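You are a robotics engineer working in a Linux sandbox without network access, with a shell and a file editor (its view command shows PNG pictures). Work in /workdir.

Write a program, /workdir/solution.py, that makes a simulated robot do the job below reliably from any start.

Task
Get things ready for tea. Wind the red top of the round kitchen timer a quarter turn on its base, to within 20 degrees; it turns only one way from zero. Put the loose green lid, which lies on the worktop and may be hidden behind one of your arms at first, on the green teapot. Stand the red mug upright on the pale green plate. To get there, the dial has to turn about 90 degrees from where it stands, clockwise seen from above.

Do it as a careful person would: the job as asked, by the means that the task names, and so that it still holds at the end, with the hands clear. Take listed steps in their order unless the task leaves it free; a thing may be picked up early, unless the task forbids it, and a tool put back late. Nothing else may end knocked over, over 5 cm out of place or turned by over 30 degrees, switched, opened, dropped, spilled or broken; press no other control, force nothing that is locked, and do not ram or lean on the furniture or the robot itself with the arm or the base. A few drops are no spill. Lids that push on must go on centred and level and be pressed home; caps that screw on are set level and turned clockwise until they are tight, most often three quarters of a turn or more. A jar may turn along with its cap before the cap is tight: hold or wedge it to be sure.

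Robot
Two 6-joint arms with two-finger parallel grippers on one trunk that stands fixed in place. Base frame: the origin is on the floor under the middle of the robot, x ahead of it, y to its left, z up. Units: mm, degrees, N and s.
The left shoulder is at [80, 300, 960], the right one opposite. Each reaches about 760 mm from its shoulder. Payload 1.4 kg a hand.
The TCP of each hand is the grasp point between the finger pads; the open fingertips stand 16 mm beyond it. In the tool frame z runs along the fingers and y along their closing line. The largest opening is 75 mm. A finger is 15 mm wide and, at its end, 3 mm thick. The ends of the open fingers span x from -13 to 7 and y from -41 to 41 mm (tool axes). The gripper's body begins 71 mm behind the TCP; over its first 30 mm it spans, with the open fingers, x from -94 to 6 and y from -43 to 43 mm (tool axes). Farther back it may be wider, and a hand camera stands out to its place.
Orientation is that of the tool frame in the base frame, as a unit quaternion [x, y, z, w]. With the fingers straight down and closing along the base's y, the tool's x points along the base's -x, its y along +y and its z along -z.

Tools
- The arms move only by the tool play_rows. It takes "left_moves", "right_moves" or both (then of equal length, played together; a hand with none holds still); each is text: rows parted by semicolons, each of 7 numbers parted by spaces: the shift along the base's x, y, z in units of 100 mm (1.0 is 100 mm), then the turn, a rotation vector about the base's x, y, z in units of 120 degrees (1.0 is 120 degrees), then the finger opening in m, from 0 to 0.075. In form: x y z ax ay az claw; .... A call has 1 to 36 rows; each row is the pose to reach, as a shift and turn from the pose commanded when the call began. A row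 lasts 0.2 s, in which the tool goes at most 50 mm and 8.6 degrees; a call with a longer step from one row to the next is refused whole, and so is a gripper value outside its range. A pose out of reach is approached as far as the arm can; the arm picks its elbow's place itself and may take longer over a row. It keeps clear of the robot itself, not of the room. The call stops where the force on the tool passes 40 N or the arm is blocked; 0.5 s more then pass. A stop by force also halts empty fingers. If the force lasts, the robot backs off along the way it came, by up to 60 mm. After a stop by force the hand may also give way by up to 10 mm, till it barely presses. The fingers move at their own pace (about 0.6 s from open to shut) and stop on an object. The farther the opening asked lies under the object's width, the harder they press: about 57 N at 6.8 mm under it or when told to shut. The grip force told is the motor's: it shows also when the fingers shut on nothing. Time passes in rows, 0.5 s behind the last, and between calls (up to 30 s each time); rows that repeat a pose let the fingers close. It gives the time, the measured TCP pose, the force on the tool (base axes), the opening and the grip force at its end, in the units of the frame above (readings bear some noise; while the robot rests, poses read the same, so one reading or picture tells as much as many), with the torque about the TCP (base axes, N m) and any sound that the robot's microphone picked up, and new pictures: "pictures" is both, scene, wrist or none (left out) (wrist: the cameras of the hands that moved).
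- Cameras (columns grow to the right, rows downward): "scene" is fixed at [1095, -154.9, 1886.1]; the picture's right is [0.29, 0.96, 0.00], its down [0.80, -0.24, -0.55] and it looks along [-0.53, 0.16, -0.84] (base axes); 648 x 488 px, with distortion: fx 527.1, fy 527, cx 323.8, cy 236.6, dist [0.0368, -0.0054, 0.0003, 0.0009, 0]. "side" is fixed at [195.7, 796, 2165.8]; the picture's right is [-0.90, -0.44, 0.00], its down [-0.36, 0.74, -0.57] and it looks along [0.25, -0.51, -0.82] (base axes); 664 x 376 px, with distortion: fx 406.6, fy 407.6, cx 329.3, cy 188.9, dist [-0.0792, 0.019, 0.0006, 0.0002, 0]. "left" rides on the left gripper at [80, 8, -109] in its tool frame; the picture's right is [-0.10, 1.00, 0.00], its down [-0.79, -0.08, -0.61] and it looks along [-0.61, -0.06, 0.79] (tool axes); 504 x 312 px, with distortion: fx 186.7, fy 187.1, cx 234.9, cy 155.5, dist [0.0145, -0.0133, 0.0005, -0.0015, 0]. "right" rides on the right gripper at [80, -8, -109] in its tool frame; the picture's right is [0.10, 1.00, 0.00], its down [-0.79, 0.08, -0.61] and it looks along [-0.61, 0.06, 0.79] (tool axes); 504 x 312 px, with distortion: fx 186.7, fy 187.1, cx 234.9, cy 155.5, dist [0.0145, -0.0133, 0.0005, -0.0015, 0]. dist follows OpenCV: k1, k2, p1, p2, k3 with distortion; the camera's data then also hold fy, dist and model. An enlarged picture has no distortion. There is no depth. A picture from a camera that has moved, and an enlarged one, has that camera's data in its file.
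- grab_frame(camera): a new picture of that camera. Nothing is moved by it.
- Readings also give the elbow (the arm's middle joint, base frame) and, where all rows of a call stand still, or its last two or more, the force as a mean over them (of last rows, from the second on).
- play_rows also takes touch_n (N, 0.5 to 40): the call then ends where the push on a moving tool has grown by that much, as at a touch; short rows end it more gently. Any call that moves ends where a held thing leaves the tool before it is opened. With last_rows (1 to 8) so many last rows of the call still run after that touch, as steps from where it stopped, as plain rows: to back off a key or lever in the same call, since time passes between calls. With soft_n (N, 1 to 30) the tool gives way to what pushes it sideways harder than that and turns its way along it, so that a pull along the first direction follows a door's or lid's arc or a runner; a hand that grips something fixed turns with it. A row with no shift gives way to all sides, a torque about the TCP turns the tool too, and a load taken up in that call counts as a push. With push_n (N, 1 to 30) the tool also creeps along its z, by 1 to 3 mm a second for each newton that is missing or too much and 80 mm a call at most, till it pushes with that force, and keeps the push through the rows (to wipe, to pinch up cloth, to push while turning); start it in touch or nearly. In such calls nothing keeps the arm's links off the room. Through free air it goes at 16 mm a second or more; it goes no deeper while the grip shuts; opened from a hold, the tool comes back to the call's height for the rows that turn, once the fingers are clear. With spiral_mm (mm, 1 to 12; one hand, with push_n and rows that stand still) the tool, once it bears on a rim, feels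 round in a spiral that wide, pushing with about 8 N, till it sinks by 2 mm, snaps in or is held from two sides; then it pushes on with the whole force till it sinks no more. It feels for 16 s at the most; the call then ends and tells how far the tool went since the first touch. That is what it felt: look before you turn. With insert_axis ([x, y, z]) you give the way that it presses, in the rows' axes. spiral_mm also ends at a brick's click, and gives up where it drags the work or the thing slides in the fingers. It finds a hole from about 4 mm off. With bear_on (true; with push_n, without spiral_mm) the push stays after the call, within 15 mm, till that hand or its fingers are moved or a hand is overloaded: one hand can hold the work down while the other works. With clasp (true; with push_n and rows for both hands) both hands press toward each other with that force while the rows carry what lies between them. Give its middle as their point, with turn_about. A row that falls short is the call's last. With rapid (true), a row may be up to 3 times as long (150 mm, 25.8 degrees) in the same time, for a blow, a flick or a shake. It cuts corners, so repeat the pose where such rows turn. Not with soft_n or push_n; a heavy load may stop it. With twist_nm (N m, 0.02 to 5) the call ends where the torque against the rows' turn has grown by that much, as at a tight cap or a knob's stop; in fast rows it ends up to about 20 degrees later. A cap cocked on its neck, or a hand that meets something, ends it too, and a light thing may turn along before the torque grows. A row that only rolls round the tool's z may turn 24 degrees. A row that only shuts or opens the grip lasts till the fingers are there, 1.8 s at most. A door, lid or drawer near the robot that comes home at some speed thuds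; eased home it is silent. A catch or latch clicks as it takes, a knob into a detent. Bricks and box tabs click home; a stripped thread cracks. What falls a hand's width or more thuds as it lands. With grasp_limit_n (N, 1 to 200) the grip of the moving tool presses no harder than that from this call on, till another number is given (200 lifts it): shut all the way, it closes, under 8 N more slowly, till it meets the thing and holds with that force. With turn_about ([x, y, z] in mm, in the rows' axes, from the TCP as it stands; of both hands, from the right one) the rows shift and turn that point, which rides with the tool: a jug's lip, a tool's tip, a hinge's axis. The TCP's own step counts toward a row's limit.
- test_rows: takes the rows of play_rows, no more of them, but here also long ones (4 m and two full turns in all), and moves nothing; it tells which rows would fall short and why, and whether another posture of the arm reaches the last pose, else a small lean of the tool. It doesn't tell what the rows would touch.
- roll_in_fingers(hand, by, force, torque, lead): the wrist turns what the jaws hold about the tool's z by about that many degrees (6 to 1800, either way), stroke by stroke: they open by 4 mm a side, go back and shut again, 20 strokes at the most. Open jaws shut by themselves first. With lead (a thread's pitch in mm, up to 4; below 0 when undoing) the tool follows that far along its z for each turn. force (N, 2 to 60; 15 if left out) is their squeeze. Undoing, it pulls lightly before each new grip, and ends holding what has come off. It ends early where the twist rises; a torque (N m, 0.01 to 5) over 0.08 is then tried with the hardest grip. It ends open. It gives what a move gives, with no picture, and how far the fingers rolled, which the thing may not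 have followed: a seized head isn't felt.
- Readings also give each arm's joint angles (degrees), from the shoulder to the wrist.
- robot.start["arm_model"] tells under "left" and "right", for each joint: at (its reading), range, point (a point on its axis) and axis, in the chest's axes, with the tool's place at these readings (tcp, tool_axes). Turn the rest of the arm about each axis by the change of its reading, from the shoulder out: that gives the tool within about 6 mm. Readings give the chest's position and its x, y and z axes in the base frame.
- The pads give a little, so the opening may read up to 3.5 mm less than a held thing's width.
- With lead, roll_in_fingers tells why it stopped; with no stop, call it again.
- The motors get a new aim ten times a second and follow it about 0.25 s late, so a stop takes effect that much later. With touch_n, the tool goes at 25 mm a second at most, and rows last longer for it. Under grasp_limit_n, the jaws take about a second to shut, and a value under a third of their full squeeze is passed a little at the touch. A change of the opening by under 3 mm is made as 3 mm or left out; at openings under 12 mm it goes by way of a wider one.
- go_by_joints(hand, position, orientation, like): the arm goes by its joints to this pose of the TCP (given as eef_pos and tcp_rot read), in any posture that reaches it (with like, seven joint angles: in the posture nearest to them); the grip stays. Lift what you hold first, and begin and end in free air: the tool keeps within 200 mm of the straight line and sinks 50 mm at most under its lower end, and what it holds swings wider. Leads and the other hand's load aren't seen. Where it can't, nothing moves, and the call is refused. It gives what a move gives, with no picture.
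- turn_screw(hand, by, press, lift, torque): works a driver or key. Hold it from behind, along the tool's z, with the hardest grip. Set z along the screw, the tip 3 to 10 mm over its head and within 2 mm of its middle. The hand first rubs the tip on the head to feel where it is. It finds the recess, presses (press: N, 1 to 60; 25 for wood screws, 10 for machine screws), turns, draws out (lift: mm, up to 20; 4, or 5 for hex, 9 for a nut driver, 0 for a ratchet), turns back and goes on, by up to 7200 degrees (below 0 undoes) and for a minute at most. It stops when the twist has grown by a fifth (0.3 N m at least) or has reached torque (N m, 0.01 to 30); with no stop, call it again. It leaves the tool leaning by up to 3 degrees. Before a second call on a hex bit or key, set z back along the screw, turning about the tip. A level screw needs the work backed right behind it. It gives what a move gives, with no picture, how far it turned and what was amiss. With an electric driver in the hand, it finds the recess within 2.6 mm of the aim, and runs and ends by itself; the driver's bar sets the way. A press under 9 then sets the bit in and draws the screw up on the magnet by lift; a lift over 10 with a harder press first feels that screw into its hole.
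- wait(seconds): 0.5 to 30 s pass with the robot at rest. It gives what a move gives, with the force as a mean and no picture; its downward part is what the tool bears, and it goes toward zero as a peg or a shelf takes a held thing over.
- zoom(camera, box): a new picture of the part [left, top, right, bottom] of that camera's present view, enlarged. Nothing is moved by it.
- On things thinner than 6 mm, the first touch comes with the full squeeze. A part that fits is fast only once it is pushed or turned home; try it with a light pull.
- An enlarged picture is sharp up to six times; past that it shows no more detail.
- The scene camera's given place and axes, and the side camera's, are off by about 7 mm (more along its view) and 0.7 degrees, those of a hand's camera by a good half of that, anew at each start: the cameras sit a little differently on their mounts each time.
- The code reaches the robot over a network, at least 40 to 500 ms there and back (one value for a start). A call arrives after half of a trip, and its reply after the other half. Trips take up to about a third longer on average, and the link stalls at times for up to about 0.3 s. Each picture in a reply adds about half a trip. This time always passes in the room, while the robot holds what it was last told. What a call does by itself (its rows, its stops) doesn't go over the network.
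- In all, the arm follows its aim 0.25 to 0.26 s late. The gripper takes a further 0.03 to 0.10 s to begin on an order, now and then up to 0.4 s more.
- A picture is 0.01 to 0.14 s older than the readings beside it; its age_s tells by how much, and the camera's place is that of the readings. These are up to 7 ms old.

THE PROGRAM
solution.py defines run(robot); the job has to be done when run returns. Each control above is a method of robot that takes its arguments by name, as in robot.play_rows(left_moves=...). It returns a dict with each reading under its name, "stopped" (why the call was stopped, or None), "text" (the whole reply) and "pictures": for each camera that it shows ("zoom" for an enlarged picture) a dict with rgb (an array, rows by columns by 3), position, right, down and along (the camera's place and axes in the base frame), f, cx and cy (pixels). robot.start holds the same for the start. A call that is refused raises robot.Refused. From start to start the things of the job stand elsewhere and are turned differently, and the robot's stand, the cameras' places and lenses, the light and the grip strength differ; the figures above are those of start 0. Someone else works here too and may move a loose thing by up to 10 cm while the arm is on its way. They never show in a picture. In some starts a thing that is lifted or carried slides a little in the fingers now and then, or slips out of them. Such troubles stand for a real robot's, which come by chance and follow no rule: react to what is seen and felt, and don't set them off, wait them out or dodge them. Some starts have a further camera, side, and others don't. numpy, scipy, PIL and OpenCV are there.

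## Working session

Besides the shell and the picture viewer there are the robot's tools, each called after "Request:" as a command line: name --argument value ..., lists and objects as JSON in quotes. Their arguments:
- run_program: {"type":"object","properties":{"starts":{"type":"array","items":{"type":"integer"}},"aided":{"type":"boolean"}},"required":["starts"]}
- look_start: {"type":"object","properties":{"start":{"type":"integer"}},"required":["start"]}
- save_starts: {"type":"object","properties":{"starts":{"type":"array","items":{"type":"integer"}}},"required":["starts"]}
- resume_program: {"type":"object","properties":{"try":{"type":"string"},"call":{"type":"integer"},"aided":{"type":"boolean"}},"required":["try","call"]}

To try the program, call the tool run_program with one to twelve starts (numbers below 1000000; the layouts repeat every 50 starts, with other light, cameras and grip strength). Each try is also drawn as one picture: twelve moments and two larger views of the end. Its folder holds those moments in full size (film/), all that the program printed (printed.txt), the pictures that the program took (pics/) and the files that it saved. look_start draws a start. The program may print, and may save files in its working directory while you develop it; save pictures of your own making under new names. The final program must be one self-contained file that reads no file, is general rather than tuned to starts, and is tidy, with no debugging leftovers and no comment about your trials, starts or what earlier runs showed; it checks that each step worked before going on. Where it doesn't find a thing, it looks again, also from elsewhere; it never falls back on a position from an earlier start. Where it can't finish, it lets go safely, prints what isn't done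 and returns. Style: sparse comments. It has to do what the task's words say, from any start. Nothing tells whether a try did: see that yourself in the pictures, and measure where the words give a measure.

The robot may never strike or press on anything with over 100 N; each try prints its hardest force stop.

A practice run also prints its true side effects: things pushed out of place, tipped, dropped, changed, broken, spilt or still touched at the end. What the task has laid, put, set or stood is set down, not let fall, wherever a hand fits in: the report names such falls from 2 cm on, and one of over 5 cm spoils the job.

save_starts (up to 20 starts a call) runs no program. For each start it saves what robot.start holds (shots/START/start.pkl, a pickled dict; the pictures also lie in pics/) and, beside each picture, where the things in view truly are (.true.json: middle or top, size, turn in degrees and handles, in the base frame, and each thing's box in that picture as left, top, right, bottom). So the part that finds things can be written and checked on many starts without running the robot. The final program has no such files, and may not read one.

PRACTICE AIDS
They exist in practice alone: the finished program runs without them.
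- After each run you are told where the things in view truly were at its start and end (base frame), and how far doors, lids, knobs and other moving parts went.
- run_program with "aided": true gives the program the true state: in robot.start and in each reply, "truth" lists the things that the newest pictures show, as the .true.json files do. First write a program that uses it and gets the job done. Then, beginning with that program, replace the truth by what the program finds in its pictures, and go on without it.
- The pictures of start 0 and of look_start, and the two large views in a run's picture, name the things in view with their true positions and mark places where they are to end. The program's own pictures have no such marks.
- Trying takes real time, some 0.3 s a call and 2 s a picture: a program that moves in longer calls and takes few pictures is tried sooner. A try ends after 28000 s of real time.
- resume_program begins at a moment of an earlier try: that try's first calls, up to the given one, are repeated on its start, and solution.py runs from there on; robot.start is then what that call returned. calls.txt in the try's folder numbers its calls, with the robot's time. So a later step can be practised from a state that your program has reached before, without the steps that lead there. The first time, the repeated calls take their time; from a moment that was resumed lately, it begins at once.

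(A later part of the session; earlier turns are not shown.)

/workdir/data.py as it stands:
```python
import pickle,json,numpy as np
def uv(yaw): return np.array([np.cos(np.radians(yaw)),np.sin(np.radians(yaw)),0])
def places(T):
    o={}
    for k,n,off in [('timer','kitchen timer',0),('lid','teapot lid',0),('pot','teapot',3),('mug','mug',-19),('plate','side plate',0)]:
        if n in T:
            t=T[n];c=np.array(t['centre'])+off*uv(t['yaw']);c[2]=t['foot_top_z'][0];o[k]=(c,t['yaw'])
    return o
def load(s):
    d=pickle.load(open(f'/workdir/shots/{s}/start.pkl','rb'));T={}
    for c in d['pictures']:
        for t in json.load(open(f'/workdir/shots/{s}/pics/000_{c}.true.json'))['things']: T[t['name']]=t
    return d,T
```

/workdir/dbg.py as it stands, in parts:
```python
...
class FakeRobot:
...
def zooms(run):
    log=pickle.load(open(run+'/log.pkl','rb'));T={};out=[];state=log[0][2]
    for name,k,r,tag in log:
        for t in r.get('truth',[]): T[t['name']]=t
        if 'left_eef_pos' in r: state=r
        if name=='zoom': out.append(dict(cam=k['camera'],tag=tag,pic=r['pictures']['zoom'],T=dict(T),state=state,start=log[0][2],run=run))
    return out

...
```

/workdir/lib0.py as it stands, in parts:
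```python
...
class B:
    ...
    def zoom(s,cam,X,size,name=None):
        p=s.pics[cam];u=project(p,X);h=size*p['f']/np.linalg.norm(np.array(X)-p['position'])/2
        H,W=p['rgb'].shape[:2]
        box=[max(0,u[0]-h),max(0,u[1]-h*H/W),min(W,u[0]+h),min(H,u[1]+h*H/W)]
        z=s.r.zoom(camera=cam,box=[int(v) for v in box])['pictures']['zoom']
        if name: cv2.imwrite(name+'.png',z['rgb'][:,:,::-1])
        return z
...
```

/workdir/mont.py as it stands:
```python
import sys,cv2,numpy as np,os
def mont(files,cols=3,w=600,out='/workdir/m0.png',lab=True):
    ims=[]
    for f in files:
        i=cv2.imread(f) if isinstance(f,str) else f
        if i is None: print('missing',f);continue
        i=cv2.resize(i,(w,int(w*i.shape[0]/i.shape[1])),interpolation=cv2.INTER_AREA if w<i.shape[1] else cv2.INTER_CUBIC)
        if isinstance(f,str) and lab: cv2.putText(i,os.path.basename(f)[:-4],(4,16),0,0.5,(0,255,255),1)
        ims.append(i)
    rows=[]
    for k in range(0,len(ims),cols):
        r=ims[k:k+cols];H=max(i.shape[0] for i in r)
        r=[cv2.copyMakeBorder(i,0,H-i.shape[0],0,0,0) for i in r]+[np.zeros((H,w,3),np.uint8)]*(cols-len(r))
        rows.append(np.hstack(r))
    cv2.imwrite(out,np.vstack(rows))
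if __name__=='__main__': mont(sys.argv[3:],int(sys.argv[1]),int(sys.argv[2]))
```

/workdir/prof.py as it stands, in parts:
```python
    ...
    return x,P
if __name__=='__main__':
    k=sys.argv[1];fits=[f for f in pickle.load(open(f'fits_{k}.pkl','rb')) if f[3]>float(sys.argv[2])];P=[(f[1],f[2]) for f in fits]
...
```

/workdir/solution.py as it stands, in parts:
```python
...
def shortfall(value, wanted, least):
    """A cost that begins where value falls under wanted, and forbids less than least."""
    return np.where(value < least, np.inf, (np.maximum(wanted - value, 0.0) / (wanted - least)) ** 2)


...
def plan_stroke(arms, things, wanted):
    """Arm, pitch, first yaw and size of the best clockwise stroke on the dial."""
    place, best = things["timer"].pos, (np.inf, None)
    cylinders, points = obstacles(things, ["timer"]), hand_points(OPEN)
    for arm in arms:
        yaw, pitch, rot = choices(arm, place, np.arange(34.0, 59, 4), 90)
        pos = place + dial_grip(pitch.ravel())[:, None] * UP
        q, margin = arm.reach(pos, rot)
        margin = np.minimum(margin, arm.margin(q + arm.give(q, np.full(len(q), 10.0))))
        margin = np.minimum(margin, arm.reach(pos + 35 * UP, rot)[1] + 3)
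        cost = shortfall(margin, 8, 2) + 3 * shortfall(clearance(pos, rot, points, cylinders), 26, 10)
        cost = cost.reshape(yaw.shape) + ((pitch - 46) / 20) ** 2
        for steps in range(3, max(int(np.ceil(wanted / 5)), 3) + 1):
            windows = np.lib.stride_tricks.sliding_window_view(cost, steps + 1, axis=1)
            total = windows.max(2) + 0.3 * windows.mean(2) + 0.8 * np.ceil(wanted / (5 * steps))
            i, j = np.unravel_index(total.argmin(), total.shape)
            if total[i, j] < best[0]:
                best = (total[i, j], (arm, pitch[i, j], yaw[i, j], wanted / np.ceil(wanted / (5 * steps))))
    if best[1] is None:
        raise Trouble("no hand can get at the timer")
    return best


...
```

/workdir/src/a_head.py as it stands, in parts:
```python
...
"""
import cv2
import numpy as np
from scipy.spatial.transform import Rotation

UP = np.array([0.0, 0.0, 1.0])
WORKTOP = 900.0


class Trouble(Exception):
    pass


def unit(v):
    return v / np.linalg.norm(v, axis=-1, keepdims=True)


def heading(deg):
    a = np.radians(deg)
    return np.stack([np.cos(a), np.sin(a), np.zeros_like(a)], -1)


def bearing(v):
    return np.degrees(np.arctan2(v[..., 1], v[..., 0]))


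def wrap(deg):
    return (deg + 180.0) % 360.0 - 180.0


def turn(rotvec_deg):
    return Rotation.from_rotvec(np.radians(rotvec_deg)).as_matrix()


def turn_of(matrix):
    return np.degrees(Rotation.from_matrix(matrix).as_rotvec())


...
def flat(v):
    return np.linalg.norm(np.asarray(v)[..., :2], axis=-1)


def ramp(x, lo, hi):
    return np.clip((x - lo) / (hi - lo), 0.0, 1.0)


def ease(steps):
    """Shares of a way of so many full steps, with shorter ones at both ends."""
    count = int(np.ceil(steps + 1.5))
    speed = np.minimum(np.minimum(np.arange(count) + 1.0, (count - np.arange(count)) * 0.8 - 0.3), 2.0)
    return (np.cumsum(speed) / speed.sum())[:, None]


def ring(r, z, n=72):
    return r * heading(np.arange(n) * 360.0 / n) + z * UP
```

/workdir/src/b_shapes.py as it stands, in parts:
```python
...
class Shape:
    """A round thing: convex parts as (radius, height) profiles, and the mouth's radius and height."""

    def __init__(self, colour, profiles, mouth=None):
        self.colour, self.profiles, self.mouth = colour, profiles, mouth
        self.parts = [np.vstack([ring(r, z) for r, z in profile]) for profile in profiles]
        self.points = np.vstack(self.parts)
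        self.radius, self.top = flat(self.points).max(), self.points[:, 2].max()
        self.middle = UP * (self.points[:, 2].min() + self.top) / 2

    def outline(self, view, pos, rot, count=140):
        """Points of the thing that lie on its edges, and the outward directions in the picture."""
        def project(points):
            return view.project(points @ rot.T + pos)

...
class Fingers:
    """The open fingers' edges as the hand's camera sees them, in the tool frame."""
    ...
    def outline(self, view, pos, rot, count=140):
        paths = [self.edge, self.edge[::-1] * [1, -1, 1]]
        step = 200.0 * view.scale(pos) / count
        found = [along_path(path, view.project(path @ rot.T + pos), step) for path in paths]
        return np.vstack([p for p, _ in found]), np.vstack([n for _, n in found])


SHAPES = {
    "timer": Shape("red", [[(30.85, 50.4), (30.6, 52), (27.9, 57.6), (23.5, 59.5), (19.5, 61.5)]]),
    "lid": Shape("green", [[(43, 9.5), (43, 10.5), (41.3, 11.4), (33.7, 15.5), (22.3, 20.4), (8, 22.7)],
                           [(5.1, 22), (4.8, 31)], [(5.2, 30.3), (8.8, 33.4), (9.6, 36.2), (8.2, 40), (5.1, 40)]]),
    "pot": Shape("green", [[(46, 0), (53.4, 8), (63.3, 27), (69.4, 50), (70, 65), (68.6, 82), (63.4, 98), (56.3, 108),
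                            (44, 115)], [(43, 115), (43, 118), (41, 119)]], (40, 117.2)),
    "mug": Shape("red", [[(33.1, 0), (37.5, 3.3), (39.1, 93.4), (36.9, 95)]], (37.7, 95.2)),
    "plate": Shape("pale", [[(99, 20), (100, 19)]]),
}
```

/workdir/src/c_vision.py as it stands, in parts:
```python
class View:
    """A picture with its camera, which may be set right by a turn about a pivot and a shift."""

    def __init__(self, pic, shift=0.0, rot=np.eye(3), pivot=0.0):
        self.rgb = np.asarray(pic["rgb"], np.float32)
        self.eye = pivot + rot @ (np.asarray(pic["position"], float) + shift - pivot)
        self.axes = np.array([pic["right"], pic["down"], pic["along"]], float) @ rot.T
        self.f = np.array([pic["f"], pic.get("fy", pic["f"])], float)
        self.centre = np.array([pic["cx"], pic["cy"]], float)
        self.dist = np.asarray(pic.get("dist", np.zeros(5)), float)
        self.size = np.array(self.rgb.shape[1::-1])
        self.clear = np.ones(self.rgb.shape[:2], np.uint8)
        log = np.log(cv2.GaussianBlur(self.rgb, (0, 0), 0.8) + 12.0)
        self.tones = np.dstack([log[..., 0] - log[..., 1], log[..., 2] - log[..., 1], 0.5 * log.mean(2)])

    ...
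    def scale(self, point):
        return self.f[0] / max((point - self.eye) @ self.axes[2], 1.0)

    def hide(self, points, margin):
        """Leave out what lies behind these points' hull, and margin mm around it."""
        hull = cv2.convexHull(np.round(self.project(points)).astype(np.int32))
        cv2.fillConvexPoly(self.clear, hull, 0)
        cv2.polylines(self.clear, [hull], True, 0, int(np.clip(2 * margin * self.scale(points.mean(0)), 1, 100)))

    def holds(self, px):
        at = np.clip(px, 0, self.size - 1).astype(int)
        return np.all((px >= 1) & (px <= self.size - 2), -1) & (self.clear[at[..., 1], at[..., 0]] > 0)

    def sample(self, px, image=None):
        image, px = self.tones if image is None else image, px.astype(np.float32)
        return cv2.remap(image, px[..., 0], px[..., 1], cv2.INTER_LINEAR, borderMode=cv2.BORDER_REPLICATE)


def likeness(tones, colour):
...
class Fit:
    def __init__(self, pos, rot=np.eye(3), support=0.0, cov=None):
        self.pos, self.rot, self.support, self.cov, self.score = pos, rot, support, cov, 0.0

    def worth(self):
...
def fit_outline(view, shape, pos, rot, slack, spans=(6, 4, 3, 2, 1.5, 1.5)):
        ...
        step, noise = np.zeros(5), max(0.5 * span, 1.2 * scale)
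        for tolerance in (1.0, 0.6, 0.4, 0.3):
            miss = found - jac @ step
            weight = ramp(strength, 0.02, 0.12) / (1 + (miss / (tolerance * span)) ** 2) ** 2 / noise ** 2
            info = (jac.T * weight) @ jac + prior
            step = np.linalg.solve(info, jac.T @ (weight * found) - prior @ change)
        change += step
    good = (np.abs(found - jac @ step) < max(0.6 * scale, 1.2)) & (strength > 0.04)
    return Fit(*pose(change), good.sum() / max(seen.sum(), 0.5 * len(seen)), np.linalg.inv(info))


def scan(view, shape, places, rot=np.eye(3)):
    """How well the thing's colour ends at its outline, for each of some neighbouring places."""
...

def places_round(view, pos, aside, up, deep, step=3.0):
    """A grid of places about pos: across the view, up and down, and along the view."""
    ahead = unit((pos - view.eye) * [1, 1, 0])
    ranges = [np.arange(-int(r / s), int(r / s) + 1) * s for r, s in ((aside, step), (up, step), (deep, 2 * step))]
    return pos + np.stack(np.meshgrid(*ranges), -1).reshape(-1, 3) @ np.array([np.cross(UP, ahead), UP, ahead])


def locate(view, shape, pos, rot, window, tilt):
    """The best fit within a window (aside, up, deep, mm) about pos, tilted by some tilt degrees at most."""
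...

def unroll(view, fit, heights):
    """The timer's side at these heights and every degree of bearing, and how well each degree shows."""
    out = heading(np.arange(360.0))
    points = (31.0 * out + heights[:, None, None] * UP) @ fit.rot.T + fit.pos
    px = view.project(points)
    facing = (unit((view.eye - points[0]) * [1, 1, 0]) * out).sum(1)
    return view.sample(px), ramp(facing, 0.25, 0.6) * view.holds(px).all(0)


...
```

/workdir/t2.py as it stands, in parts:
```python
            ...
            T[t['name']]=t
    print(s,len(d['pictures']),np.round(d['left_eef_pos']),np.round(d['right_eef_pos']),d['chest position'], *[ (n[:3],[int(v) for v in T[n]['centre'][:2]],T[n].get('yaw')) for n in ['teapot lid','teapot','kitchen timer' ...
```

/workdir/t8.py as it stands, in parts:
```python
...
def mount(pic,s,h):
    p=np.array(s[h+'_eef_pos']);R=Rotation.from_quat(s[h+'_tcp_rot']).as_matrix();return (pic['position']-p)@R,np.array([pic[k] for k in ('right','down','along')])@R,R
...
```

```bash
cd /workdir && mkdir -p old && cp -r src old/src1 && python - <<'E'
s=open('src/a_head.py').read()
s=s.replace('''class Trouble(Exception):
    pass
''','''class Trouble(Exception):
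    """A step went wrong: the hands withdraw and it is tried afresh."""


class Moved(Trouble):
    """A thing has been seen in a new place: the step is planned again."""
''').replace('UP = np.array([0.0, 0.0, 1.0])\n','UP = np.array([0.0, 0.0, 1.0])\nUPRIGHT = np.eye(3)\n')
s=s.rstrip('\n')+'\n'
open('src/a_head.py','w').write(s)

s=open('src/b_shapes.py').read()
s=s.replace('''    """A round thing: convex parts as (radius, height) profiles, and the mouth's radius and height."""

    def __init__(self, colour, profiles, mouth=None):
        self.colour, self.profiles, self.mouth = colour, profiles, mouth
''','''    """A round thing. Its convex parts, its mouth and its handle's line are given as (radius, height).

    enough is the share of its outline that a picture has to bear out.
    """

    def __init__(self, colour, enough, profiles, mouth=None, handle=()):
        self.colour, self.enough, self.mouth, self.handle = colour, enough, mouth, np.array(handle, float)
''')
a=s.index('SHAPES = {')
s=s[:a]+'''SHAPES = {
    "pot": Shape("green", 0.4, [[(46, 0), (53.4, 8), (63.3, 27), (69.4, 50), (70, 65), (68.6, 82), (63.4, 98),
                                 (56.3, 108), (44, 115)], [(43, 115), (43, 118), (41, 119)]], (40, 117.2),
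                 [(76, 94), (90, 96), (108, 88), (118, 68), (110, 50), (92, 34), (76, 25),
                  (-80, 45), (-95, 55), (-102, 65), (-107, 75), (-112, 85), (-117, 95), (-124, 108)]),
    "mug": Shape("red", 0.5, [[(33.1, 0), (37.5, 3.3), (39.1, 93.4), (36.9, 95)]], (37.7, 95.2),
                 [(46, 77), (55, 80), (66, 72), (71, 64), (72, 56), (71, 47), (68, 38), (56, 22), (46, 16)]),
    "plate": Shape("pale", 0.5, [[(99, 20), (100, 19)]]),
    "lid": Shape("green", 0.55, [[(43, 9.5), (43, 10.5), (41.3, 11.4), (33.7, 15.5), (22.3, 20.4), (8, 22.7)],
                                 [(5.1, 22), (4.8, 31)], [(5.2, 30.3), (8.8, 33.4), (9.6, 36.2), (8.2, 40), (5.1, 40)]]),
    "timer": Shape("red", 0.7, [[(30.85, 50.4), (30.6, 52), (27.9, 57.6), (23.5, 59.5), (19.5, 61.5)]]),
}
'''
open('src/b_shapes.py','w').write(s)

s=open('src/c_vision.py').read()
s=s.replace('''    """A picture with its camera, which may be set right by a turn about a pivot and a shift."""

    def __init__(self, pic, shift=0.0, rot=np.eye(3), pivot=0.0):
        self.rgb = np.asarray(pic["rgb"], np.float32)
        self.eye = pivot + rot @ (np.asarray(pic["position"], float) + shift - pivot)
''','''    """A picture with its camera, which may be set right by a turn and a shift."""

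    def __init__(self, pic, shift=0.0, rot=UPRIGHT):
        self.rgb = np.asarray(pic["rgb"], np.float32)
        self.eye = rot @ np.asarray(pic["position"], float) + shift
''')
s=s.replace('''    def __init__(self, pos, rot=np.eye(3), support=0.0, cov=None):
        self.pos, self.rot, self.support, self.cov, self.score = pos, rot, support, cov, 0.0
''','''    def __init__(self, pos, rot, support=0.0):
        self.pos, self.rot, self.support, self.score = pos, rot, support, 0.0
''').replace(', np.linalg.inv(info))',')').replace('rot=np.eye(3)','rot=UPRIGHT')
s=s.replace('''def places_round(view, pos, aside, up, deep, step=3.0):
    """A grid of places about pos: across the view, up and down, and along the view."""
    ahead = unit((pos - view.eye) * [1, 1, 0])
''','''def likely_places(view, shape, low, high):
    """Up to three places on the worktop between two corners where the thing may stand, with their scores."""
    step, places, scores = max(5.0, shape.radius / 9), [], []
    xs, ys = (np.array_split(np.arange(a, b, step), np.ceil((b - a) / 130)) for a, b in zip(low, high))
    for x, y in itertools.product(xs, ys):
        tile = np.stack(np.meshgrid(x, y, [WORKTOP]), -1).reshape(-1, 3)
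        tile = tile[view.holds(view.project(tile + shape.middle))]
        if len(tile):
            places.append(tile)
            scores.append(scan(view, shape, tile))
    if not places:
        return []
    places, scores, peaks = np.vstack(places), np.concatenate(scores), []
    while len(peaks) < 3 and scores.max() > 0.2:
        peaks.append((places[scores.argmax()], scores.max()))
        scores = np.where(flat(places - peaks[-1][0]) < shape.radius, 0.0, scores)
    return peaks


def places_round(view, pos, aside, up, deep):
    """A grid of places about pos: across the view, up and down, and along the view."""
    ahead, step = unit((pos - view.eye) * [1, 1, 0]), 3.0 if aside < 60 else 5.0
''')
s=s.replace('''def unroll(view''','''def read_handle(view, shape, fit):
    """For every fifth degree of bearing, how much the picture speaks for the handle pointing there."""
    line = shape.handle[:, :1] * heading(np.arange(0.0, 360, 5))[:, None] + shape.handle[:, 1:] * UP
    px = view.project(line @ fit.rot.T + fit.pos)
    body = cv2.convexHull(view.project(shape.points @ fit.rot.T + fit.pos).astype(np.float32))
    off = np.array([[cv2.pointPolygonTest(body, tuple(u), True) for u in row] for row in px]) < -2 * view.scale(fit.pos)
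    return ((likeness(view.sample(px), shape.colour) - 0.4) * (off & view.holds(px))).mean(1)


def unroll(view''')
s=s.rstrip('\n')+'''


class Camera:
    def __init__(self, robot, name):
        self.robot, self.name, self.first = robot, name, robot.start["pictures"][name]

    def view(self, pic):
        return View(pic)

    def whole(self):
        return self.view(self.robot.grab_frame(camera=self.name)["pictures"][self.name])

    def close_up(self, points, margin):
        """An enlarged view of these points and margin mm around them."""
        lens = self.view(self.first)
        px, margin = lens.project(points), margin * lens.scale(points.mean(0))
        low = np.clip(px.min(0) - margin, 0, lens.size - 40)
        high = np.clip(px.max(0) + margin, low + 40, lens.size)
        return self.view(self.robot.zoom(camera=self.name, box=[int(v) for v in (*low, *high)])["pictures"]["zoom"])


class HandCamera(Camera):
    """Its views are placed by the hand's true pose, and leave out the fingers."""

    def __init__(self, arm):
        super().__init__(arm.robot, arm.side)
        self.arm, self.first_reading, self.mount = arm, arm.reading, np.zeros(3)

    def view(self, pic, fingers=False):
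        (read_pos, read_rot), (pos, rot) = self.first_reading if pic is self.first else self.arm.reading, self.arm.pose()
        view = View(pic, pos + rot @ (self.mount - read_rot.T @ read_pos), rot @ read_rot.T)
        finger = np.vstack([Fingers.edge, [(5, 65, -57), (-90, 37.5, -68)]]) + [0, (self.arm.width - OPEN) / 2, 0]
        for side in () if fingers else (1, -1):
            view.hide(finger * [1, side, 1] @ rot.T + pos, 2.5)
        return view

    def lens(self):
        """The camera's place and axes in the tool frame."""
        view, (pos, rot) = self.view(self.first), self.arm.pose()
        return (view.eye - pos) @ rot, view.axes @ rot

    def calibrate(self):
        """Find from the open fingers how the camera sits on its mount."""
        pic = self.robot.zoom(camera=self.name, box=[150, 110, 325, 215])["pictures"]["zoom"]
        pos, rot = self.arm.pose()
        fit = locate(self.view(pic, fingers=True), Fingers(), pos, rot, (9, 9, 12), 0.01)
        if fit.support > 0.75:
            self.mount += (pos - fit.pos) @ rot
        return fit.support > 0.75
'''
open('src/c_vision.py','w').write('\n\n'+s.lstrip('\n'))
s=open('src/a_head.py').read().replace('import cv2\n','import itertools\n\nimport cv2\n');open('src/a_head.py','w').write(s)
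s=open('src/b_shapes.py').read();open('src/b_shapes.py','w').write('\n\n'+s.lstrip('\n'))
E
cat > src/d_arm.py <<'E'


JOINTS = [0, 1, 3, 4, 5, 6]
STIFFNESS = np.radians([80.0, 80.0, 80.0, 10.0, 10.0, 10.0])  # N m per degree
FRICTION_LAG = np.array([0.15, 0.62, 0.38, 0.38, 0.27, 0.2])
AS_READ = np.zeros(9)
OPEN = 75.0


def hand_rot(yaw, pitch):
    """Fingers toward yaw, raised by pitch from straight down, closing on a level line."""
    yaw, pitch = np.broadcast_arrays(np.asarray(yaw, float), np.asarray(pitch, float))
    return turn(yaw[..., None] * UP) @ turn(pitch[..., None] * [0, -1, 0]) @ np.diag([-1.0, 1.0, -1.0])


def hand_points(opening, tips=True):
    """Points on the fingers, the body and the camera, in the tool frame."""
    half = opening / 2
    tip = [(7, half + 3, 16), (-13, half + 3, 16), (6, half + 9, -8), (-35, half + 6, -8)]
    finger = [(6, half + 18, -32), (-58, half + 8, -32), (5, half + 27, -57), (-90, half + 10, -68)]
    body = [(x, y, z) for x in (8, -44, -94) for y in (15, 43) for z in (-72, -101)] + [(-8, 20, -140), (-44, 38, -140)]
    camera = [(x, 22, z) for x in (66, 96) for z in (-94, -128)] + [(30, 15, -105), (50, 15, -110)]
    points = np.array(tip * tips + finger + body + camera, float)
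    return np.vstack([points, points * [1, -1, 1]])


class Arm:
    """One arm, moved by its joint angles.

    Its true pose is the read one with offsets (six joint angles and a shift), learnt from what
    its camera sees. Its aims lead the wanted angles by the friction's lag and the load's give.
    """

    def __init__(self, robot, side):
        self.robot, self.side = robot, side
        model, chest = robot.start["arm_model"][side], np.array(robot.start["chest position"])
        axes = np.array(robot.start["chest axes"]).T
        self.at, self.limits = np.array(model["at"])[JOINTS], np.array(model["range"])[JOINTS]
        self.points = np.array(model["point"])[JOINTS] @ axes.T + chest
        self.axes = unit(np.array(model["axis"])[JOINTS] @ axes.T)
        self.tcp = axes @ model["tcp"] + chest
        self.tool = Rotation.from_matrix(axes @ np.array(model["tool_axes"]).T).as_matrix()
        self.offsets, self.doubt = np.zeros(9), np.diag(np.square([0.5, 1, 0.7, 1, 1, 2.4, 10, 10, 3]))
        self.opening, self.load = OPEN, 0.0
        self.read(robot.start)
        self.aim, self.bias, self.lag, self.way = self.q.copy(), np.zeros(6), FRICTION_LAG.copy(), np.zeros(6)
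        self.last_look, self.camera = self.q, HandCamera(self)

    def read(self, reply):
        self.reading = (np.array(reply[self.side + "_eef_pos"], float),
                        Rotation.from_quat(reply[self.side + "_tcp_rot"]).as_matrix())
        self.width, self.clock = reply[self.side + "_gripper_width"], reply["clock"]
        self.q = self.solve(*self.reading, np.array(reply[self.side + "_joint angles"])[JOINTS], AS_READ)[0][0]

    def forward(self, q, offsets=None):
        """Tool positions, orientations and Jacobians (joint by motion) for rows of joint angles."""
        offsets = self.offsets if offsets is None else offsets
        q = np.atleast_2d(q) + offsets[:6]
        rot, shift, points, axes = np.tile(UPRIGHT, (len(q), 1, 1)), offsets[6:], [], []
        for j in range(6):
            points.append(rot @ self.points[j] + shift)
            axes.append(rot @ self.axes[j])
            rot = rot @ turn(np.outer(q[:, j] - self.at[j], self.axes[j]))
            shift = points[-1] - rot @ self.points[j]
        pos, points, axes = rot @ self.tcp + shift, np.stack(points, 1), np.stack(axes, 1)
        return pos, rot @ self.tool, np.concatenate([np.cross(axes, pos[:, None] - points), axes], 2)

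    def pose(self):
        pos, rot, _ = self.forward(self.q)
        return pos[0], rot[0]

    def solve(self, pos, rot, seed=None, offsets=None):
        """Joint angles for rows of poses, and how far each stays from the joints' limits."""
        pos, rot = np.reshape(pos, (-1, 3)), np.reshape(rot, (-1, 3, 3))
        q = np.tile([0.0, 30.0, 90.0, 20.0, 90.0, 0.0] if seed is None else seed, (max(len(pos), len(rot)), 1))
        if seed is None:
            q[:, 0] = bearing(self.tcp - self.points[0]) + self.at[0] - bearing(pos - self.points[0])
        weights = np.array([1, 1, 1, 200, 200, 200.0])
        for _ in range(20):
            p, r, jac = self.forward(q, offsets)
            error = np.hstack([pos - p, np.radians(turn_of(rot @ r.swapaxes(1, 2)))]) * weights
            if np.abs(error).max() < 0.02:
                break
            jac = jac * weights
            step = np.degrees(np.linalg.solve(jac @ jac.swapaxes(1, 2) + 25 * np.eye(6), jac @ error[..., None]))[..., 0]
            q = q + step * np.minimum(1.0, 25.0 / (np.abs(step).max(1, keepdims=True) + 1e-9))
        return q, np.where(np.abs(error).max(1) < 0.5, self.margin(q), -90.0)

    def margin(self, q):
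        return np.minimum(q - self.limits[:, 0], self.limits[:, 1] - q).min(-1)

    def reach(self, pos, rot):
        """Joint angles for poses, and the degrees they leave to the limits and a stretched elbow."""
        q, margin = self.solve(pos, rot)
        return q, np.minimum(margin, 0.5 * (q[:, 2] - 12.0))

    def learn(self, seen, up, place):
        """Set the offsets so that a point seen comes to its place and the direction seen as up is up.

        Returns how far sideways the point lies off its place, where that is more than the arm can be wrong by.
        """
        moved = min(np.abs(self.q - self.last_look).max(), 40.0)
        self.last_look = self.q
        self.doubt += np.diag(np.square([0.1 + 0.006 * moved] * 6 + [1.5 + 0.12 * moved] * 2 + [1.5 + 0.04 * moved]))
        (pos,), _, (jac,) = self.forward(self.q)
        effect = np.block([[np.radians(jac[:, :3] + np.cross(jac[:, 3:], seen - pos)).T, np.eye(3)],
                           [np.cross(jac[:, 3:], up).T[:2], np.zeros((2, 3))]])
        miss = np.r_[place - seen, -np.degrees(up[:2])]
        spread = effect @ self.doubt @ effect.T + np.diag(np.square([0.5, 0.5, 0.5, 1.0, 1.0]))
        if flat(miss) > 5 + 2.5 * np.sqrt(spread[:2, :2].trace() / 2):
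            return (seen - place) * [1, 1, 0]
        gain = self.doubt @ effect.T @ np.linalg.inv(spread)
        self.offsets = self.offsets + gain @ miss
        self.doubt -= gain @ effect @ self.doubt
        return None

    def give(self, q, down, twist=0.0):
        """How far the joints' aims must lead for the tool to press down (N) and twist (N m)."""
        jac = self.forward(q)[2]
        return (-np.reshape(down, (-1, 1)) * jac[..., 2] / 1000 + np.reshape(twist, (-1, 1)) * jac[..., 5]) / STIFFNESS

    def line(self, pos, rot, step=25.0):
        """Joint rows for a straight move that sets out and arrives gently."""
        p, r = self.pose()
        swing = turn_of(rot @ r.T)
        share = ease(max(np.linalg.norm(pos - p) / step, np.linalg.norm(swing) / 6.0))
        q, margin = self.solve(p + share * (pos - p), turn(share * swing) @ r, self.q)
        if margin.min() < 0:
            raise Trouble("a pose is out of reach")
        return q

    def sweep(self, start, end, step=42.0):
        """Joint rows for a move by the joints."""
        p, r, _ = self.forward(start + np.linspace(0, 1, 9)[:, None] * (end - start))
        shift = np.linalg.norm(np.diff(p, axis=0), axis=1).max()
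        swing = np.linalg.norm(turn_of(r[1:] @ r[:-1].swapaxes(1, 2)), axis=1).max()
        return start + ease(8 * max(shift, 6.0 * swing) / step) * (end - start)

    def go(self, pos, rot, within=np.inf, step=25.0, free=True):
        for _ in range(4):
            self.play(self.line(pos, rot, step), free=free)
            if np.linalg.norm(self.pose()[0] - pos) < within:
                break

    def rise(self, height, step=15.0):
        """Straight up, and toward the shoulder only as far as the reach demands."""
        pos, rot = self.pose()
        goals = pos + height * UP - np.outer(np.arange(0, 60, 4), heading(bearing(pos - self.points[0])))
        self.go(goals[np.argmax(self.reach(goals, rot)[1] > 0)], rot, step=step)

    def grip(self, opening, **options):
        self.opening = opening
        self.send(self.aim, **options)

    def play(self, path, lead=0.0, free=True):
        """Follow rows of joint angles. After a move in free air, what is left over goes into the next aims."""
        before, ways = self.way, []
        for change in np.diff(np.vstack([self.q, path]), axis=0):
            self.way = np.clip(self.way + change / 0.08, -1, 1)
            ways.append(self.way)
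        bias = self.bias * np.exp(-np.abs(path - self.q).max(1, keepdims=True) / 40)
        self.send(path + bias + self.lag * np.array(ways) + self.give(path, -self.load) + lead)
        self.bias, short = bias[-1], path[-1] - self.q
        if free:
            lag = np.clip(self.lag + 0.3 * short * self.way * (self.way * before < -0.5), 0.5 * FRICTION_LAG, 2 * FRICTION_LAG)
            self.bias, self.lag = self.bias + short - (lag - self.lag) * self.way, lag
        else:
            self.way = np.clip(self.way + short / self.lag, -1, 1)

    def send(self, aims, **options):
        aims = np.clip(np.vstack([self.aim, aims]), self.limits[:, 0] + 0.5, self.limits[:, 1] - 0.5)
        p, r, _ = self.forward(aims, AS_READ)
        parts = np.ceil(np.maximum(np.linalg.norm(np.diff(p, axis=0), axis=1) / 48.0,
                                   np.linalg.norm(turn_of(r[1:] @ r[:-1].swapaxes(1, 2)), axis=1) / 8.2) + 1e-9)
        aims = np.vstack([np.linspace(a, b, int(n) + 1)[1:] for a, b, n in zip(aims, aims[1:], parts)])
        for first in range(0, len(aims), 36):
            p, r, _ = self.forward(np.vstack([self.aim, aims[first:first + 36]]), AS_READ)
            rows = np.c_[(p[1:] - p[0]) / 100, turn_of(r[1:] @ r[0].T) / 120, np.full(len(p) - 1, self.opening / 1000)]
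            text = ";".join(" ".join(f"{v:.6f}" for v in row) for row in rows)
            reply = self.robot.play_rows(**{self.side + "_moves": text}, **options)
            self.read(reply)
            self.aim = aims[first:first + 36][-1]
            if reply["stopped"] or any("out of reach" in key for key in reply):
                self.aim, self.bias, self.way = self.q.copy(), np.zeros(6), np.zeros(6)
                raise Trouble(f"the {self.side} arm stopped: {reply['stopped'] or 'out of reach'}")

    def take_up(self, q):
        """Go to these joint angles by the robot's own means, after which the aim is known exactly."""
        (pos,), (rot,), _ = self.forward(q, AS_READ)
        self.read(self.robot.go_by_joints(hand=self.side, position=pos.tolist(), like=np.insert(q, 2, 0.0).tolist(),
                                          orientation=Rotation.from_matrix(rot).as_quat().tolist()))
        self.aim, self.bias, self.way = q, np.zeros(6), np.clip((q - self.q) / self.lag, -1, 1)
E
cat > src/e_plan.py <<'E'


# Upright cylinders that enclose each thing: offset toward its handle, radius and top.
BULK = {
    "timer": [(0, 32, 62)],
    "lid": [(0, 43, 20), (0, 11, 40)],
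    "pot": [(0, 70, 103), (0, 48, 119), (78, 9, 104), (95, 10, 104), (113, 11, 94),
            (-80, 22, 80), (-100, 16, 104), (-119, 12, 121)],
    "mug": [(0, 39, 95), (50, 9, 88), (68, 9, 82)],
    "plate": [(0, 100, 20)],
}
Cargo = namedtuple("Cargo", "base seat play opening squeeze widths weight sides pitches best_pitch above bulk")
CARGO = {
    "lid": Cargo(base="pot", seat=109.0, play=6.0, opening=44.0, squeeze=30, widths=(8, 23), weight=0.8, sides=(0,),
                 pitches=np.arange(36.0, 61, 2), best_pitch=44, above=32.0, bulk=ring(43, 0, 12)),
    "mug": Cargo(base="plate", seat=9.0, play=22.0, opening=44.0, squeeze=45, widths=(1.5, 14), weight=3.0, sides=(1, -1),
                 pitches=np.arange(24.0, 61, 3), best_pitch=28, above=42.0, bulk=np.vstack([ring(39, 0, 12), ring(70, 20, 16)])),
}
LONGEST_STROKE = 55.0


class Thing:
    """Where a thing is, and where the scene camera last saw it."""

    def __init__(self, pos):
        self.pos, self.seen, self.handle = pos, pos, np.zeros(72)

    @property
    def yaw(self):
        return 5.0 * np.argmax(self.handle + 0.5 * (np.roll(self.handle, 1) + np.roll(self.handle, -1)))

    @property
    def on_worktop(self):
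        return self.pos[2] == WORKTOP


def obstacles(things, without=None):
    rows = [(0.0, 0.0, 0.0, 0.0)]
    for name, thing in things.items():
        for offset, radius, top in BULK[name] if name != without else ():
            rows.append((*(thing.pos + offset * heading(thing.yaw))[:2], radius, thing.pos[2] + top))
    return np.array(rows)


def placed(pos, rot, points):
    return points @ np.reshape(rot, (-1, 3, 3)).swapaxes(1, 2) + np.reshape(pos, (-1, 1, 3))


def clearance(pos, rot, points, cylinders):
    """The least gap from points that ride with the tool to the cylinders and the worktop, for rows of poses."""
    at = placed(pos, rot, points)
    aside = np.linalg.norm(at[:, :, None, :2] - cylinders[:, :2], axis=-1) - cylinders[:, 2]
    above = at[:, :, None, 2] - cylinders[:, 3]
    gap = np.where((aside > 0) & (above > 0), np.hypot(aside, above), np.maximum(aside, above)).min((1, 2))
    return np.minimum(gap, at[..., 2].min(1) - WORKTOP)


def shortfall(value, wanted, least):
    """A cost that begins where value falls under wanted, and forbids less than least."""
    return np.where(value < least, np.inf, (np.maximum(wanted - value, 0.0) / (wanted - least)) ** 2)


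def grid(*axes):
    return [axis.ravel() for axis in np.meshgrid(*axes, indexing="ij")]


def yaws_at(arm, place, spread):
    return bearing(place - arm.points[0]) + np.arange(spread, -spread - 1, -5.0)


def grip_offset(name, yaw, pitch, side=0):
    """From a thing's foot to the TCP that holds the dial, the lid's knob, or the mug's rim on the given side."""
    sin, cos = np.sin(np.radians(pitch))[..., None], np.cos(np.radians(pitch))[..., None]
    if name == "timer":
        return (38.5 + 7.0 / sin) * UP
    if name == "lid":
        return 36.2 * UP - hand_rot(yaw, pitch) @ [-0.5, 0.0, 5.0]
    depth = np.minimum((22.0 * cos - 7.0) / sin, 13.0)
    ahead = ((depth * sin + 7.0) / cos - 13.5) / 2
    return 35.3 * heading(yaw + 90.0 * side) + (95.0 - depth) * UP + ahead * heading(yaw)


def pose_cost(arm, pos, rot, above, points, cylinders):
    margin = np.minimum(arm.reach(pos, rot)[1], arm.reach(pos + above * UP, rot)[1] + 1)
    return shortfall(margin, 8, 1.5) + 3 * shortfall(clearance(pos, rot, points, cylinders), 24, 6)


def plan_stroke(arms, things, wanted):
    """Arm, pitch, first yaw and size of the best clockwise stroke on the dial."""
    place, best, pitches = things["timer"].pos, (np.inf, None), np.arange(34.0, 61, 3)
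    for arm in arms:
        yaws = yaws_at(arm, place, 90)
        pitch, yaw = grid(pitches, yaws)
        pos, rot = place + grip_offset("timer", yaw, pitch), hand_rot(yaw, pitch)
        q = arm.reach(pos, rot)[0]
        cost = pose_cost(arm, pos, rot, 36.0, hand_points(OPEN), obstacles(things, "timer"))
        cost += shortfall(arm.margin(q + arm.give(q, np.full(len(q), 10.0))), 6, 2) + ((pitch - 46) / 20) ** 2
        for strokes in range(int(np.ceil(wanted / LONGEST_STROKE)), 8):
            windows = sliding_window_view(cost.reshape(len(pitches), -1), int(np.ceil(wanted / strokes / 5)) + 1, axis=1)
            total = windows.max(2) + 0.3 * windows.mean(2) + 0.5 * strokes
            i, j = np.unravel_index(total.argmin(), total.shape)
            if total[i, j] < best[0]:
                best = (total[i, j], (arm, pitches[i], yaws[j], wanted / strokes))
    if best[1] is None:
        raise Trouble("no hand can get at the timer")
    return best[1]


def seat_of(name, things):
    return things[CARGO[name].base].pos + CARGO[name].seat * UP


def put_pose(seat, yaw, tip, grasp):
    """The tool's pose that brings a thing held at grasp (its foot and its up in the tool frame) onto its seat.

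    The thing is level, or has its far side raised by tip where the arm reaches no farther.
    """
    foot, up = grasp
    across = unit(np.cross(up, [0.0, 0.0, 1.0]))
    rot = turn(np.multiply.outer(yaw, UP)) @ turn(np.multiply.outer(tip, [0, -1, 0])) @ [np.cross(across, up), across, up]
    return seat + 0.7 * np.multiply.outer(tip, UP) - rot @ foot, rot


def put_costs(arm, things, name, grasp):
    """Yaws and tips for setting a held thing on its seat, and what each costs."""
    seat, cargo = seat_of(name, things), CARGO[name]
    yaw, tip = grid(yaws_at(arm, seat, 60), np.arange(0.0, 10, 3))
    cost = pose_cost(arm, *put_pose(seat, yaw, tip, grasp), 22.0, hand_points(cargo.opening, False), obstacles(things, name))
    return yaw, tip, cost + (wrap(yaw - bearing(seat - arm.points[0])) / 70) ** 2 + tip / 4


def plan_take(arms, things, name):
    """Arm, pitch, yaw and side of the best grasp from which the thing can be set on its seat."""
    thing, cargo, best = things[name], CARGO[name], (np.inf, None)
    for arm, side in itertools.product(arms, cargo.sides):
        pitch, yaw = grid(cargo.pitches, yaws_at(arm, thing.pos, 75))
        offset, rot = grip_offset(name, yaw, pitch, side), hand_rot(yaw, pitch)
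        cost = pose_cost(arm, thing.pos + offset, rot, cargo.above, hand_points(cargo.opening, name == "mug"),
                         obstacles(things, name))
        cost += (wrap(yaw - bearing(thing.pos - arm.points[0])) / 70) ** 2 + ((pitch - cargo.best_pitch) / 14) ** 2
        if name == "mug":
            cost += 2 * shortfall(np.abs(wrap(yaw + 90 * side - thing.yaw)), 100, 50)
        cheapest = [np.where(pitch == p, cost, np.inf).argmin() for p in cargo.pitches]
        for k in sorted(cheapest, key=cost.__getitem__):
            if cost[k] < best[0]:
                total = cost[k] + put_costs(arm, things, name, (-offset[k] @ rot[k], rot[k][2]))[2].min()
                if total < best[0]:
                    best = (total, (arm, pitch[k], yaw[k], side))
    if best[1] is None:
        raise Trouble(f"no hand can take the {name} to its place")
    return best[1]


def plan_put(arm, things, name, grasp):
    yaw, tip, cost = put_costs(arm, things, name, grasp)
    if np.isinf(cost.min()):
        raise Trouble(f"the {name} can't be set on its place as it is held")
    return yaw[cost.argmin()], tip[cost.argmin()]


def plan_vantage(arm, things, name, pos, rot, points, dips):
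    """Joint angles of a roomy pose that shows a thing, with a free line from there to the given pose."""
    yaw, cylinders = bearing(rot[:, 2]), obstacles(things)
    up, back, dip = grid(np.arange(0.0, 131, 10), np.arange(0.0, 136, 15), dips)
    ways = [(pos + share * (np.outer(up, UP) - np.outer(back, heading(yaw))),
             turn(np.outer(share * dip, heading(yaw + 90))) @ rot) for share in (1.0, 0.75, 0.5, 0.25, 0.0)]
    gaps = [clearance(p, r, points, cylinders) for p, r in ways]
    q, margin = arm.reach(*ways[0])
    eye, axes = arm.camera.lens()
    seen = ((things[name].pos + SHAPES[name].points[::6] - ways[0][0][:, None]) @ ways[0][1] - eye) @ axes.T
    hidden = ramp(np.abs(seen[..., 1]) / np.maximum(seen[..., 2], 1.0), 0.62, 0.9).mean(1)
    cost = shortfall(margin, 5, 0.5) + 3 * shortfall(gaps[0], 42, 15) + 4 * hidden
    cost += 2 * shortfall(np.min(gaps, 0) - np.minimum(gaps[-1], 20.0), 0, -6)
    cost += (up / 130) ** 2 + (back / 130) ** 2 + (dip / 25) ** 2
    if np.isinf(cost.min()):
        raise Trouble(f"there is no room to look at the {name}")
    return q[cost.argmin()]


def plan_route(arm, goal, points, cylinders, room, step):
    """Joint rows to the goal by the lowest way that keeps so much room."""
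    def raised(q, level):
        steps = np.minimum(q + np.outer(np.arange(35.0), [0, -1, 0, 1, 0, 0]), np.maximum(q, arm.limits[:, 1] - 4))
        high = placed(*arm.forward(steps)[:2], points)[..., 2].min(1) >= level
        return steps[high.argmax() if high.any() else -1]

    for level in np.arange(WORKTOP + 20, WORKTOP + 230, 10):
        way = [arm.q, raised(arm.q, level), raised(goal, level), goal]
        if clearance(*arm.forward(np.linspace(way[1], way[2], 25))[:2], points, cylinders).min() >= room:
            break
    return np.vstack([arm.sweep(a, b, step) for a, b in zip(way, way[1:]) if np.abs(a - b).max() > 0.01] + [goal])
E
sed -i 's/^import itertools$/import itertools\nfrom collections import namedtuple/; s/^from scipy.spatial.transform import Rotation/from numpy.lib.stride_tricks import sliding_window_view\nfrom scipy.spatial.transform import Rotation/' src/a_head.py
cat > t5.py <<'E'
from dbg import *
import time
def mk(T):
    th={}
    for k,(p,y) in places(T).items():
        th[k]=Thing(p);th[k].handle[int(round(y/5))%72]=1
    return th
if __name__=='__main__':
  for s in range(40):
    d,T=load(s);arms=[Arm(FakeRobot(d),h) for h in ('left','right')];th=mk(T)
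    out=[];t=time.time()
    try: p=plan_stroke(arms,th,97);out.append(p[0].side[0]+' '+' '.join('%4.0f'%v for v in p[1:]))
    except (Trouble,KeyError) as e: out.append(str(e))
    for n in ('lid','mug'):
        try:
            a,pitch,yaw,side=plan_take(arms,th,n);o=grip_offset(n,yaw,pitch,side);R=hand_rot(yaw,pitch);g=(-o@R,R[2]);y2,tip=plan_put(a,th,n,g)
            P,R2=put_pose(seat_of(n,th),y2,tip,g)
            q=plan_vantage(a,th,n,th[n].pos+o+CARGO[n].above*UP,R,hand_points(44),[0,8,16]);v=a.forward(q)[0][0]-th[n].pos-o
            out.append(a.side[0]+' %3.0f %4.0f %2d put %4.0f %d (m %.0f c %.0f) v %3.0f %3.0f'%(pitch,yaw,side,y2,tip,a.reach(P,R2)[1][0],clearance(P,R2,hand_points(44,False),obstacles(th,n))[0],flat(v),v[2]))
        except (Trouble,KeyError) as e: out.append(str(e))
    print(s,' | '.join(out),'%.1f'%(time.time()-t), np.round(d['left_eef_pos']),np.round(d['right_eef_pos']))
E
python t5.py
```

```text
Traceback (most recent call last):
  File "/workdir/t5.py", line 12, in <module>
    try: p=plan_stroke(arms,th,97);out.append(p[0].side[0]+' '+' '.join('%4.0f'%v for v in p[1:]))
           ~~~~~~~~~~~^^^^^^^^^^^^
  File "<string>", line 733, in plan_stroke
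TypeError: grid() missing 3 required positional arguments: 'lat', 'vert', and 'dep'
```

```bash
cd /workdir && cat > dbg.py <<'E'
import pickle,glob
exec(compile(''.join(open(f).read() for f in sorted(glob.glob('/workdir/src/[a-y]_*.py'))),'SRC','exec'))
from data import *
from mont import mont
np.set_printoptions(precision=2,suppress=True,linewidth=200)
def draw(view,shape,fit,img=None,col=(0,255,255),z=1,normals=False):
    img=cv2.resize(view.rgb[:,:,::-1].astype(np.uint8),None,fx=z,fy=z) if img is None else img
    p,n=shape.outline(view,fit.pos,fit.rot)
    U=view.project(p@fit.rot.T+fit.pos)
    for u,nn in zip(U[view.holds(U)],n[view.holds(U)]):
        if normals: cv2.line(img,tuple((u*z).astype(int)),tuple((u*z+6*nn).astype(int)),(255,0,255))
        cv2.circle(img,tuple(np.round(((u+.5)*z-.5)*8).astype(int)),8,col,-1,cv2.LINE_AA,3)
    return img
class FakeRobot:
    def __init__(s,d): s.start=d
E
python t5.py
```

```text
0 l   46   26   48 | r  44   -8  0 put   14 0 (m 18 c 47) v  30  52 | l  48    5  1 put   14 0 (m 24 c 72) v  90  42 0.7 [394. 301. 890.] [ 394. -298.  884.]
1 r   46   42   48 | r  44  -21  0 put    6 0 (m 40 c 48) v  30  52 | l  27  -27  1 put   14 0 (m 37 c 97) v  45  72 0.7 [300. 246. 884.] [ 300. -246.  884.]
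2 l   46   48   48 | r  50   -5  0 put   20 3 (m 15 c 46) v  30  52 | l  48  -24 -1 put   18 0 (m 31 c 72) v  90  42 0.9 [399. 298. 884.] [ 397. -303.  884.]
3 l   46   11   48 | r  44  -15  0 put   10 0 (m 30 c 48) v  30  52 | l  48   -4  1 put   14 0 (m 32 c 72) v  90  42 0.8 [397. 301. 885.] [ 306. -302.  884.]
4 l   55   11   19 | r  44  -11  0 put   15 0 (m 21 c 48) v  30  52 | l  30  -13 -1 put   13 0 (m 15 c 96) v  45  72 0.8 [306. 298. 885.] [ 398. -300.  885.]
5 l   49   23   48 | r  44   -7  0 put   16 0 (m 25 c 48) v  30  52 | l  30  -14  1 put   11 0 (m 21 c 96) v  45  72 0.7 [399. 301. 885.] [ 397. -297.  884.]
6 l   46   51   48 | r  48  -11  0 put   13 0 (m 16 c 46) v  30  52 | l  39  -20 -1 put   16 0 (m 23 c 89) v  75  62 0.8 [399. 304. 886.] [ 396. -303.  884.]
7 l   58   30   19 | r  46  -10  0 put   12 0 (m 17 c 47) v  30  52 | l  36  -11  1 put   23 0 (m 14 c 93) v  75  62 0.8 [398. 301. 887.] [ 395. -303.  886.]
8 l   55    6   48 | r  54   -7  0 put   19 3 (m 15 c 26) v  30  52 | l  42   -9  1 put   25 0 (m 15 c 83) v  75  62 0.9 [398. 302. 885.] [ 397. -298.  884.]
9 l   46   28   48 | r  44  -12  0 put    9 0 (m 28 c 48) v  30  52 | l  36  -32 -1 put   13 0 (m 17 c 93) v  75  62 0.8 [398. 297. 886.] [ 306. -300.  885.]
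10 l   46   32   48 | r  44   -8  0 put   13 0 (m 23 c 48) v  30  52 | l  39  -16 -1 put   16 0 (m 22 c 89) v  75  62 0.7 [398. 303. 885.] [ 398. -297.  884.]
11 l   55   -7   32 | r  44   -9  0 put   13 0 (m 29 c 48) v  30  52 | l  33  -11 -1 put   19 0 (m 15 c 95) v  45  72 0.7 [398. 303. 885.] [ 398. -298.  884.]
12 l   46   26   48 | r  46  -10  0 put   14 0 (m 15 c 47) v  30  52 | l  27   -9  1 put   21 0 (m 15 c 97) v  45  72 0.7 [306. 298. 885.] [ 398. -302.  884.]
13 l   46   40   48 | r  48   -2  0 put   20 0 (m 17 c 46) v  30  52 | l  33   -7  1 put   20 0 (m 22 c 95) v  60  72 0.7 [398. 297. 886.] [ 398. -299.  885.]
14 l   46   38   48 | r  44  -10  0 put   15 0 (m 16 c 48) v  30  52 | l  48   -3  1 put   17 0 (m 37 c 72) v  90  42 0.7 [397. 297. 887.] [ 397. -300.  885.]
15 l   55   10   24 | r  44   -9  0 put   13 0 (m 15 c 48) v  30  52 | l  33  -17 -1 put   15 0 (m 16 c 95) v  45  72 0.8 [397. 301. 885.] [ 397. -302.  884.]
16 l   46   -7   48 | r  44  -19  0 put    8 0 (m 44 c 48) v  30  52 | l  27  -16  1 put   11 0 (m 36 c 97) v  45  72 0.6 [ 319.  302. 1032.] [ 236. -462. 1034.]
17 l   46   41   48 | r  54   -4  0 put   28 6 (m 15 c 26) v  30  52 | l  51  -20 -1 put   12 0 (m 28 c 67) v  90  52 0.8 [398. 303. 885.] [ 396. -303.  884.]
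18 l   46   14   48 | r  44   -9  0 put   12 0 (m 24 c 48) v  30  52 | l  39   -7  1 put   23 0 (m 23 c 89) v  75  62 0.7 [397. 302. 885.] [ 393. -299.  884.]
19 l   46   33   48 | r  44    1  0 put   11 0 (m 27 c 48) v  30  52 | l  27  -19 -1 put   10 0 (m 18 c 97) v  45  72 0.8 [400. 297. 887.] [ 398. -300.  886.]
20 l   52   -5   48 | r  44    3  0 put   13 0 (m 23 c 48) v  30  52 | l  45  -17 -1 put   11 0 (m 25 c 77) v  75  62 0.8 [396. 299. 887.] [ 396. -302.  886.]
21 l   55   44   48 | r  50   -3  0 put   20 0 (m 16 c 45) v  30  52 | l  42   10 -1 put    7 0 (m 14 c 83) v  75  62 0.9 [396. 301. 888.] [ 399. -303.  885.]
22 l   46   49   48 | r  44   -4  0 put   19 0 (m 22 c 48) v  30  52 | l  33  -11 -1 put   23 0 (m 31 c 95) v  75  62 0.7 [307. 301. 885.] [ 307. -299.  885.]
23 l   49  -13   48 | r  50   -3  0 put   17 0 (m 17 c 45) v  30  52 | l  45   -3  1 put   19 0 (m 25 c 77) v  75  62 0.7 [397. 300. 884.] [ 399. -298.  884.]
24 l   52   18   32 | r  44   -4  0 put   16 0 (m 20 c 48) v  15  52 | l  36   -7 -1 put   26 0 (m 15 c 93) v  75  62 0.7 [303. 300. 892.] [ 398. -300.  885.]
25 l   46   32   48 | r  44   -7  0 put   13 0 (m 25 c 48) v  30  52 | l  45  -10  1 put   12 0 (m 30 c 77) v  75  62 0.7 [397. 300. 885.] [ 397. -301.  885.]
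26 r   55   58   48 | r  44   -9  0 put   13 0 (m 21 c 48) v  30  52 | l  36  -10  1 put   23 0 (m 14 c 93) v  45  72 0.7 [397. 300. 887.] [ 398. -301.  886.]
27 l   46   42   48 | r  52   -9  0 put   13 0 (m 19 c 44) v  30  52 | l  57  -52 -1 put   14 0 (m 27 c 56) v  90  42 0.7 [399. 300. 886.] [ 397. -300.  884.]
28 l   46   49   48 | r  44   -7  0 put   15 0 (m 20 c 48) v  30  52 | l  42  -20 -1 put   15 0 (m 15 c 83) v  75  62 0.7 [394. 303. 890.] [ 399. -303.  884.]
29 l   55    8   48 | r  44   -8  0 put   15 0 (m 24 c 48) v  30  52 | l  36  -12  1 put   24 0 (m 14 c 93) v  75  62 0.8 [398. 301. 886.] [ 398. -300.  885.]
30 l   46   46   48 | r  44   -7  0 put   15 0 (m 21 c 48) v  15  62 | l  36   -9  1 put   29 0 (m 15 c 93) v  45  72 0.8 [399. 298. 886.] [ 398. -303.  884.]
31 l   46   42   48 | r  52   -5  0 put   18 0 (m 15 c 44) v  30  52 | l  51  -26 -1 put   21 0 (m 17 c 67) v  90  42 0.7 [398. 300. 885.] [ 398. -300.  884.]
32 l   55    6   32 | r  44   -9  0 put   14 0 (m 23 c 48) v  30  52 | l  36  -12  1 put   31 0 (m 14 c 93) v  45  72 0.9 [397. 300. 885.] [ 394. -298.  884.]
33 l   46   25   48 | r  44  -14  0 put   10 0 (m 29 c 48) v  30  52 | l  54  -13 -1 put   12 0 (m 45 c 61) v  90  52 0.7 [303. 300. 890.] [ 399. -301.  886.]
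34 l   46   40   48 | r  46   -9  0 put   13 0 (m 17 c 47) v  30  52 | l  45  -23 -1 put   11 0 (m 26 c 77) v  75  62 0.7 [398. 299. 885.] [ 399. -303.  884.]
35 l   46   56   48 | r  48   -2  0 put   18 0 (m 18 c 46) v  30  52 | l  51  -27 -1 put   16 0 (m 24 c 67) v  90  42 0.8 [398. 300. 885.] [ 398. -303.  884.]
36 r   55   56   48 | r  52   -7  0 put   11 0 (m 14 c 20) v  30  52 | l  48  -14 -1 put   16 0 (m 25 c 72) v  90  42 0.7 [396. 303. 886.] [ 399. -301.  885.]
37 l   46   23   48 | r  44   -4  0 put   15 0 (m 23 c 48) v  30  52 | l  33   -6  1 put   20 0 (m 15 c 95) v  60  72 0.7 [396. 300. 885.] [ 398. -300.  885.]
38 l   52   35   48 | r  50  -13  0 put    9 0 (m 22 c 45) v  30  52 | l  39   -7  1 put   20 0 (m 15 c 89) v  75  62 0.8 [396. 301. 885.] [ 398. -298.  884.]
39 l   46   16   48 | r  46   -8  0 put   13 0 (m 18 c 47) v  30  52 | l  33   -7 -1 put    9 0 (m 15 c 95) v  75  62 0.7 [397. 299. 884.] [ 394. -299.  884.]
```

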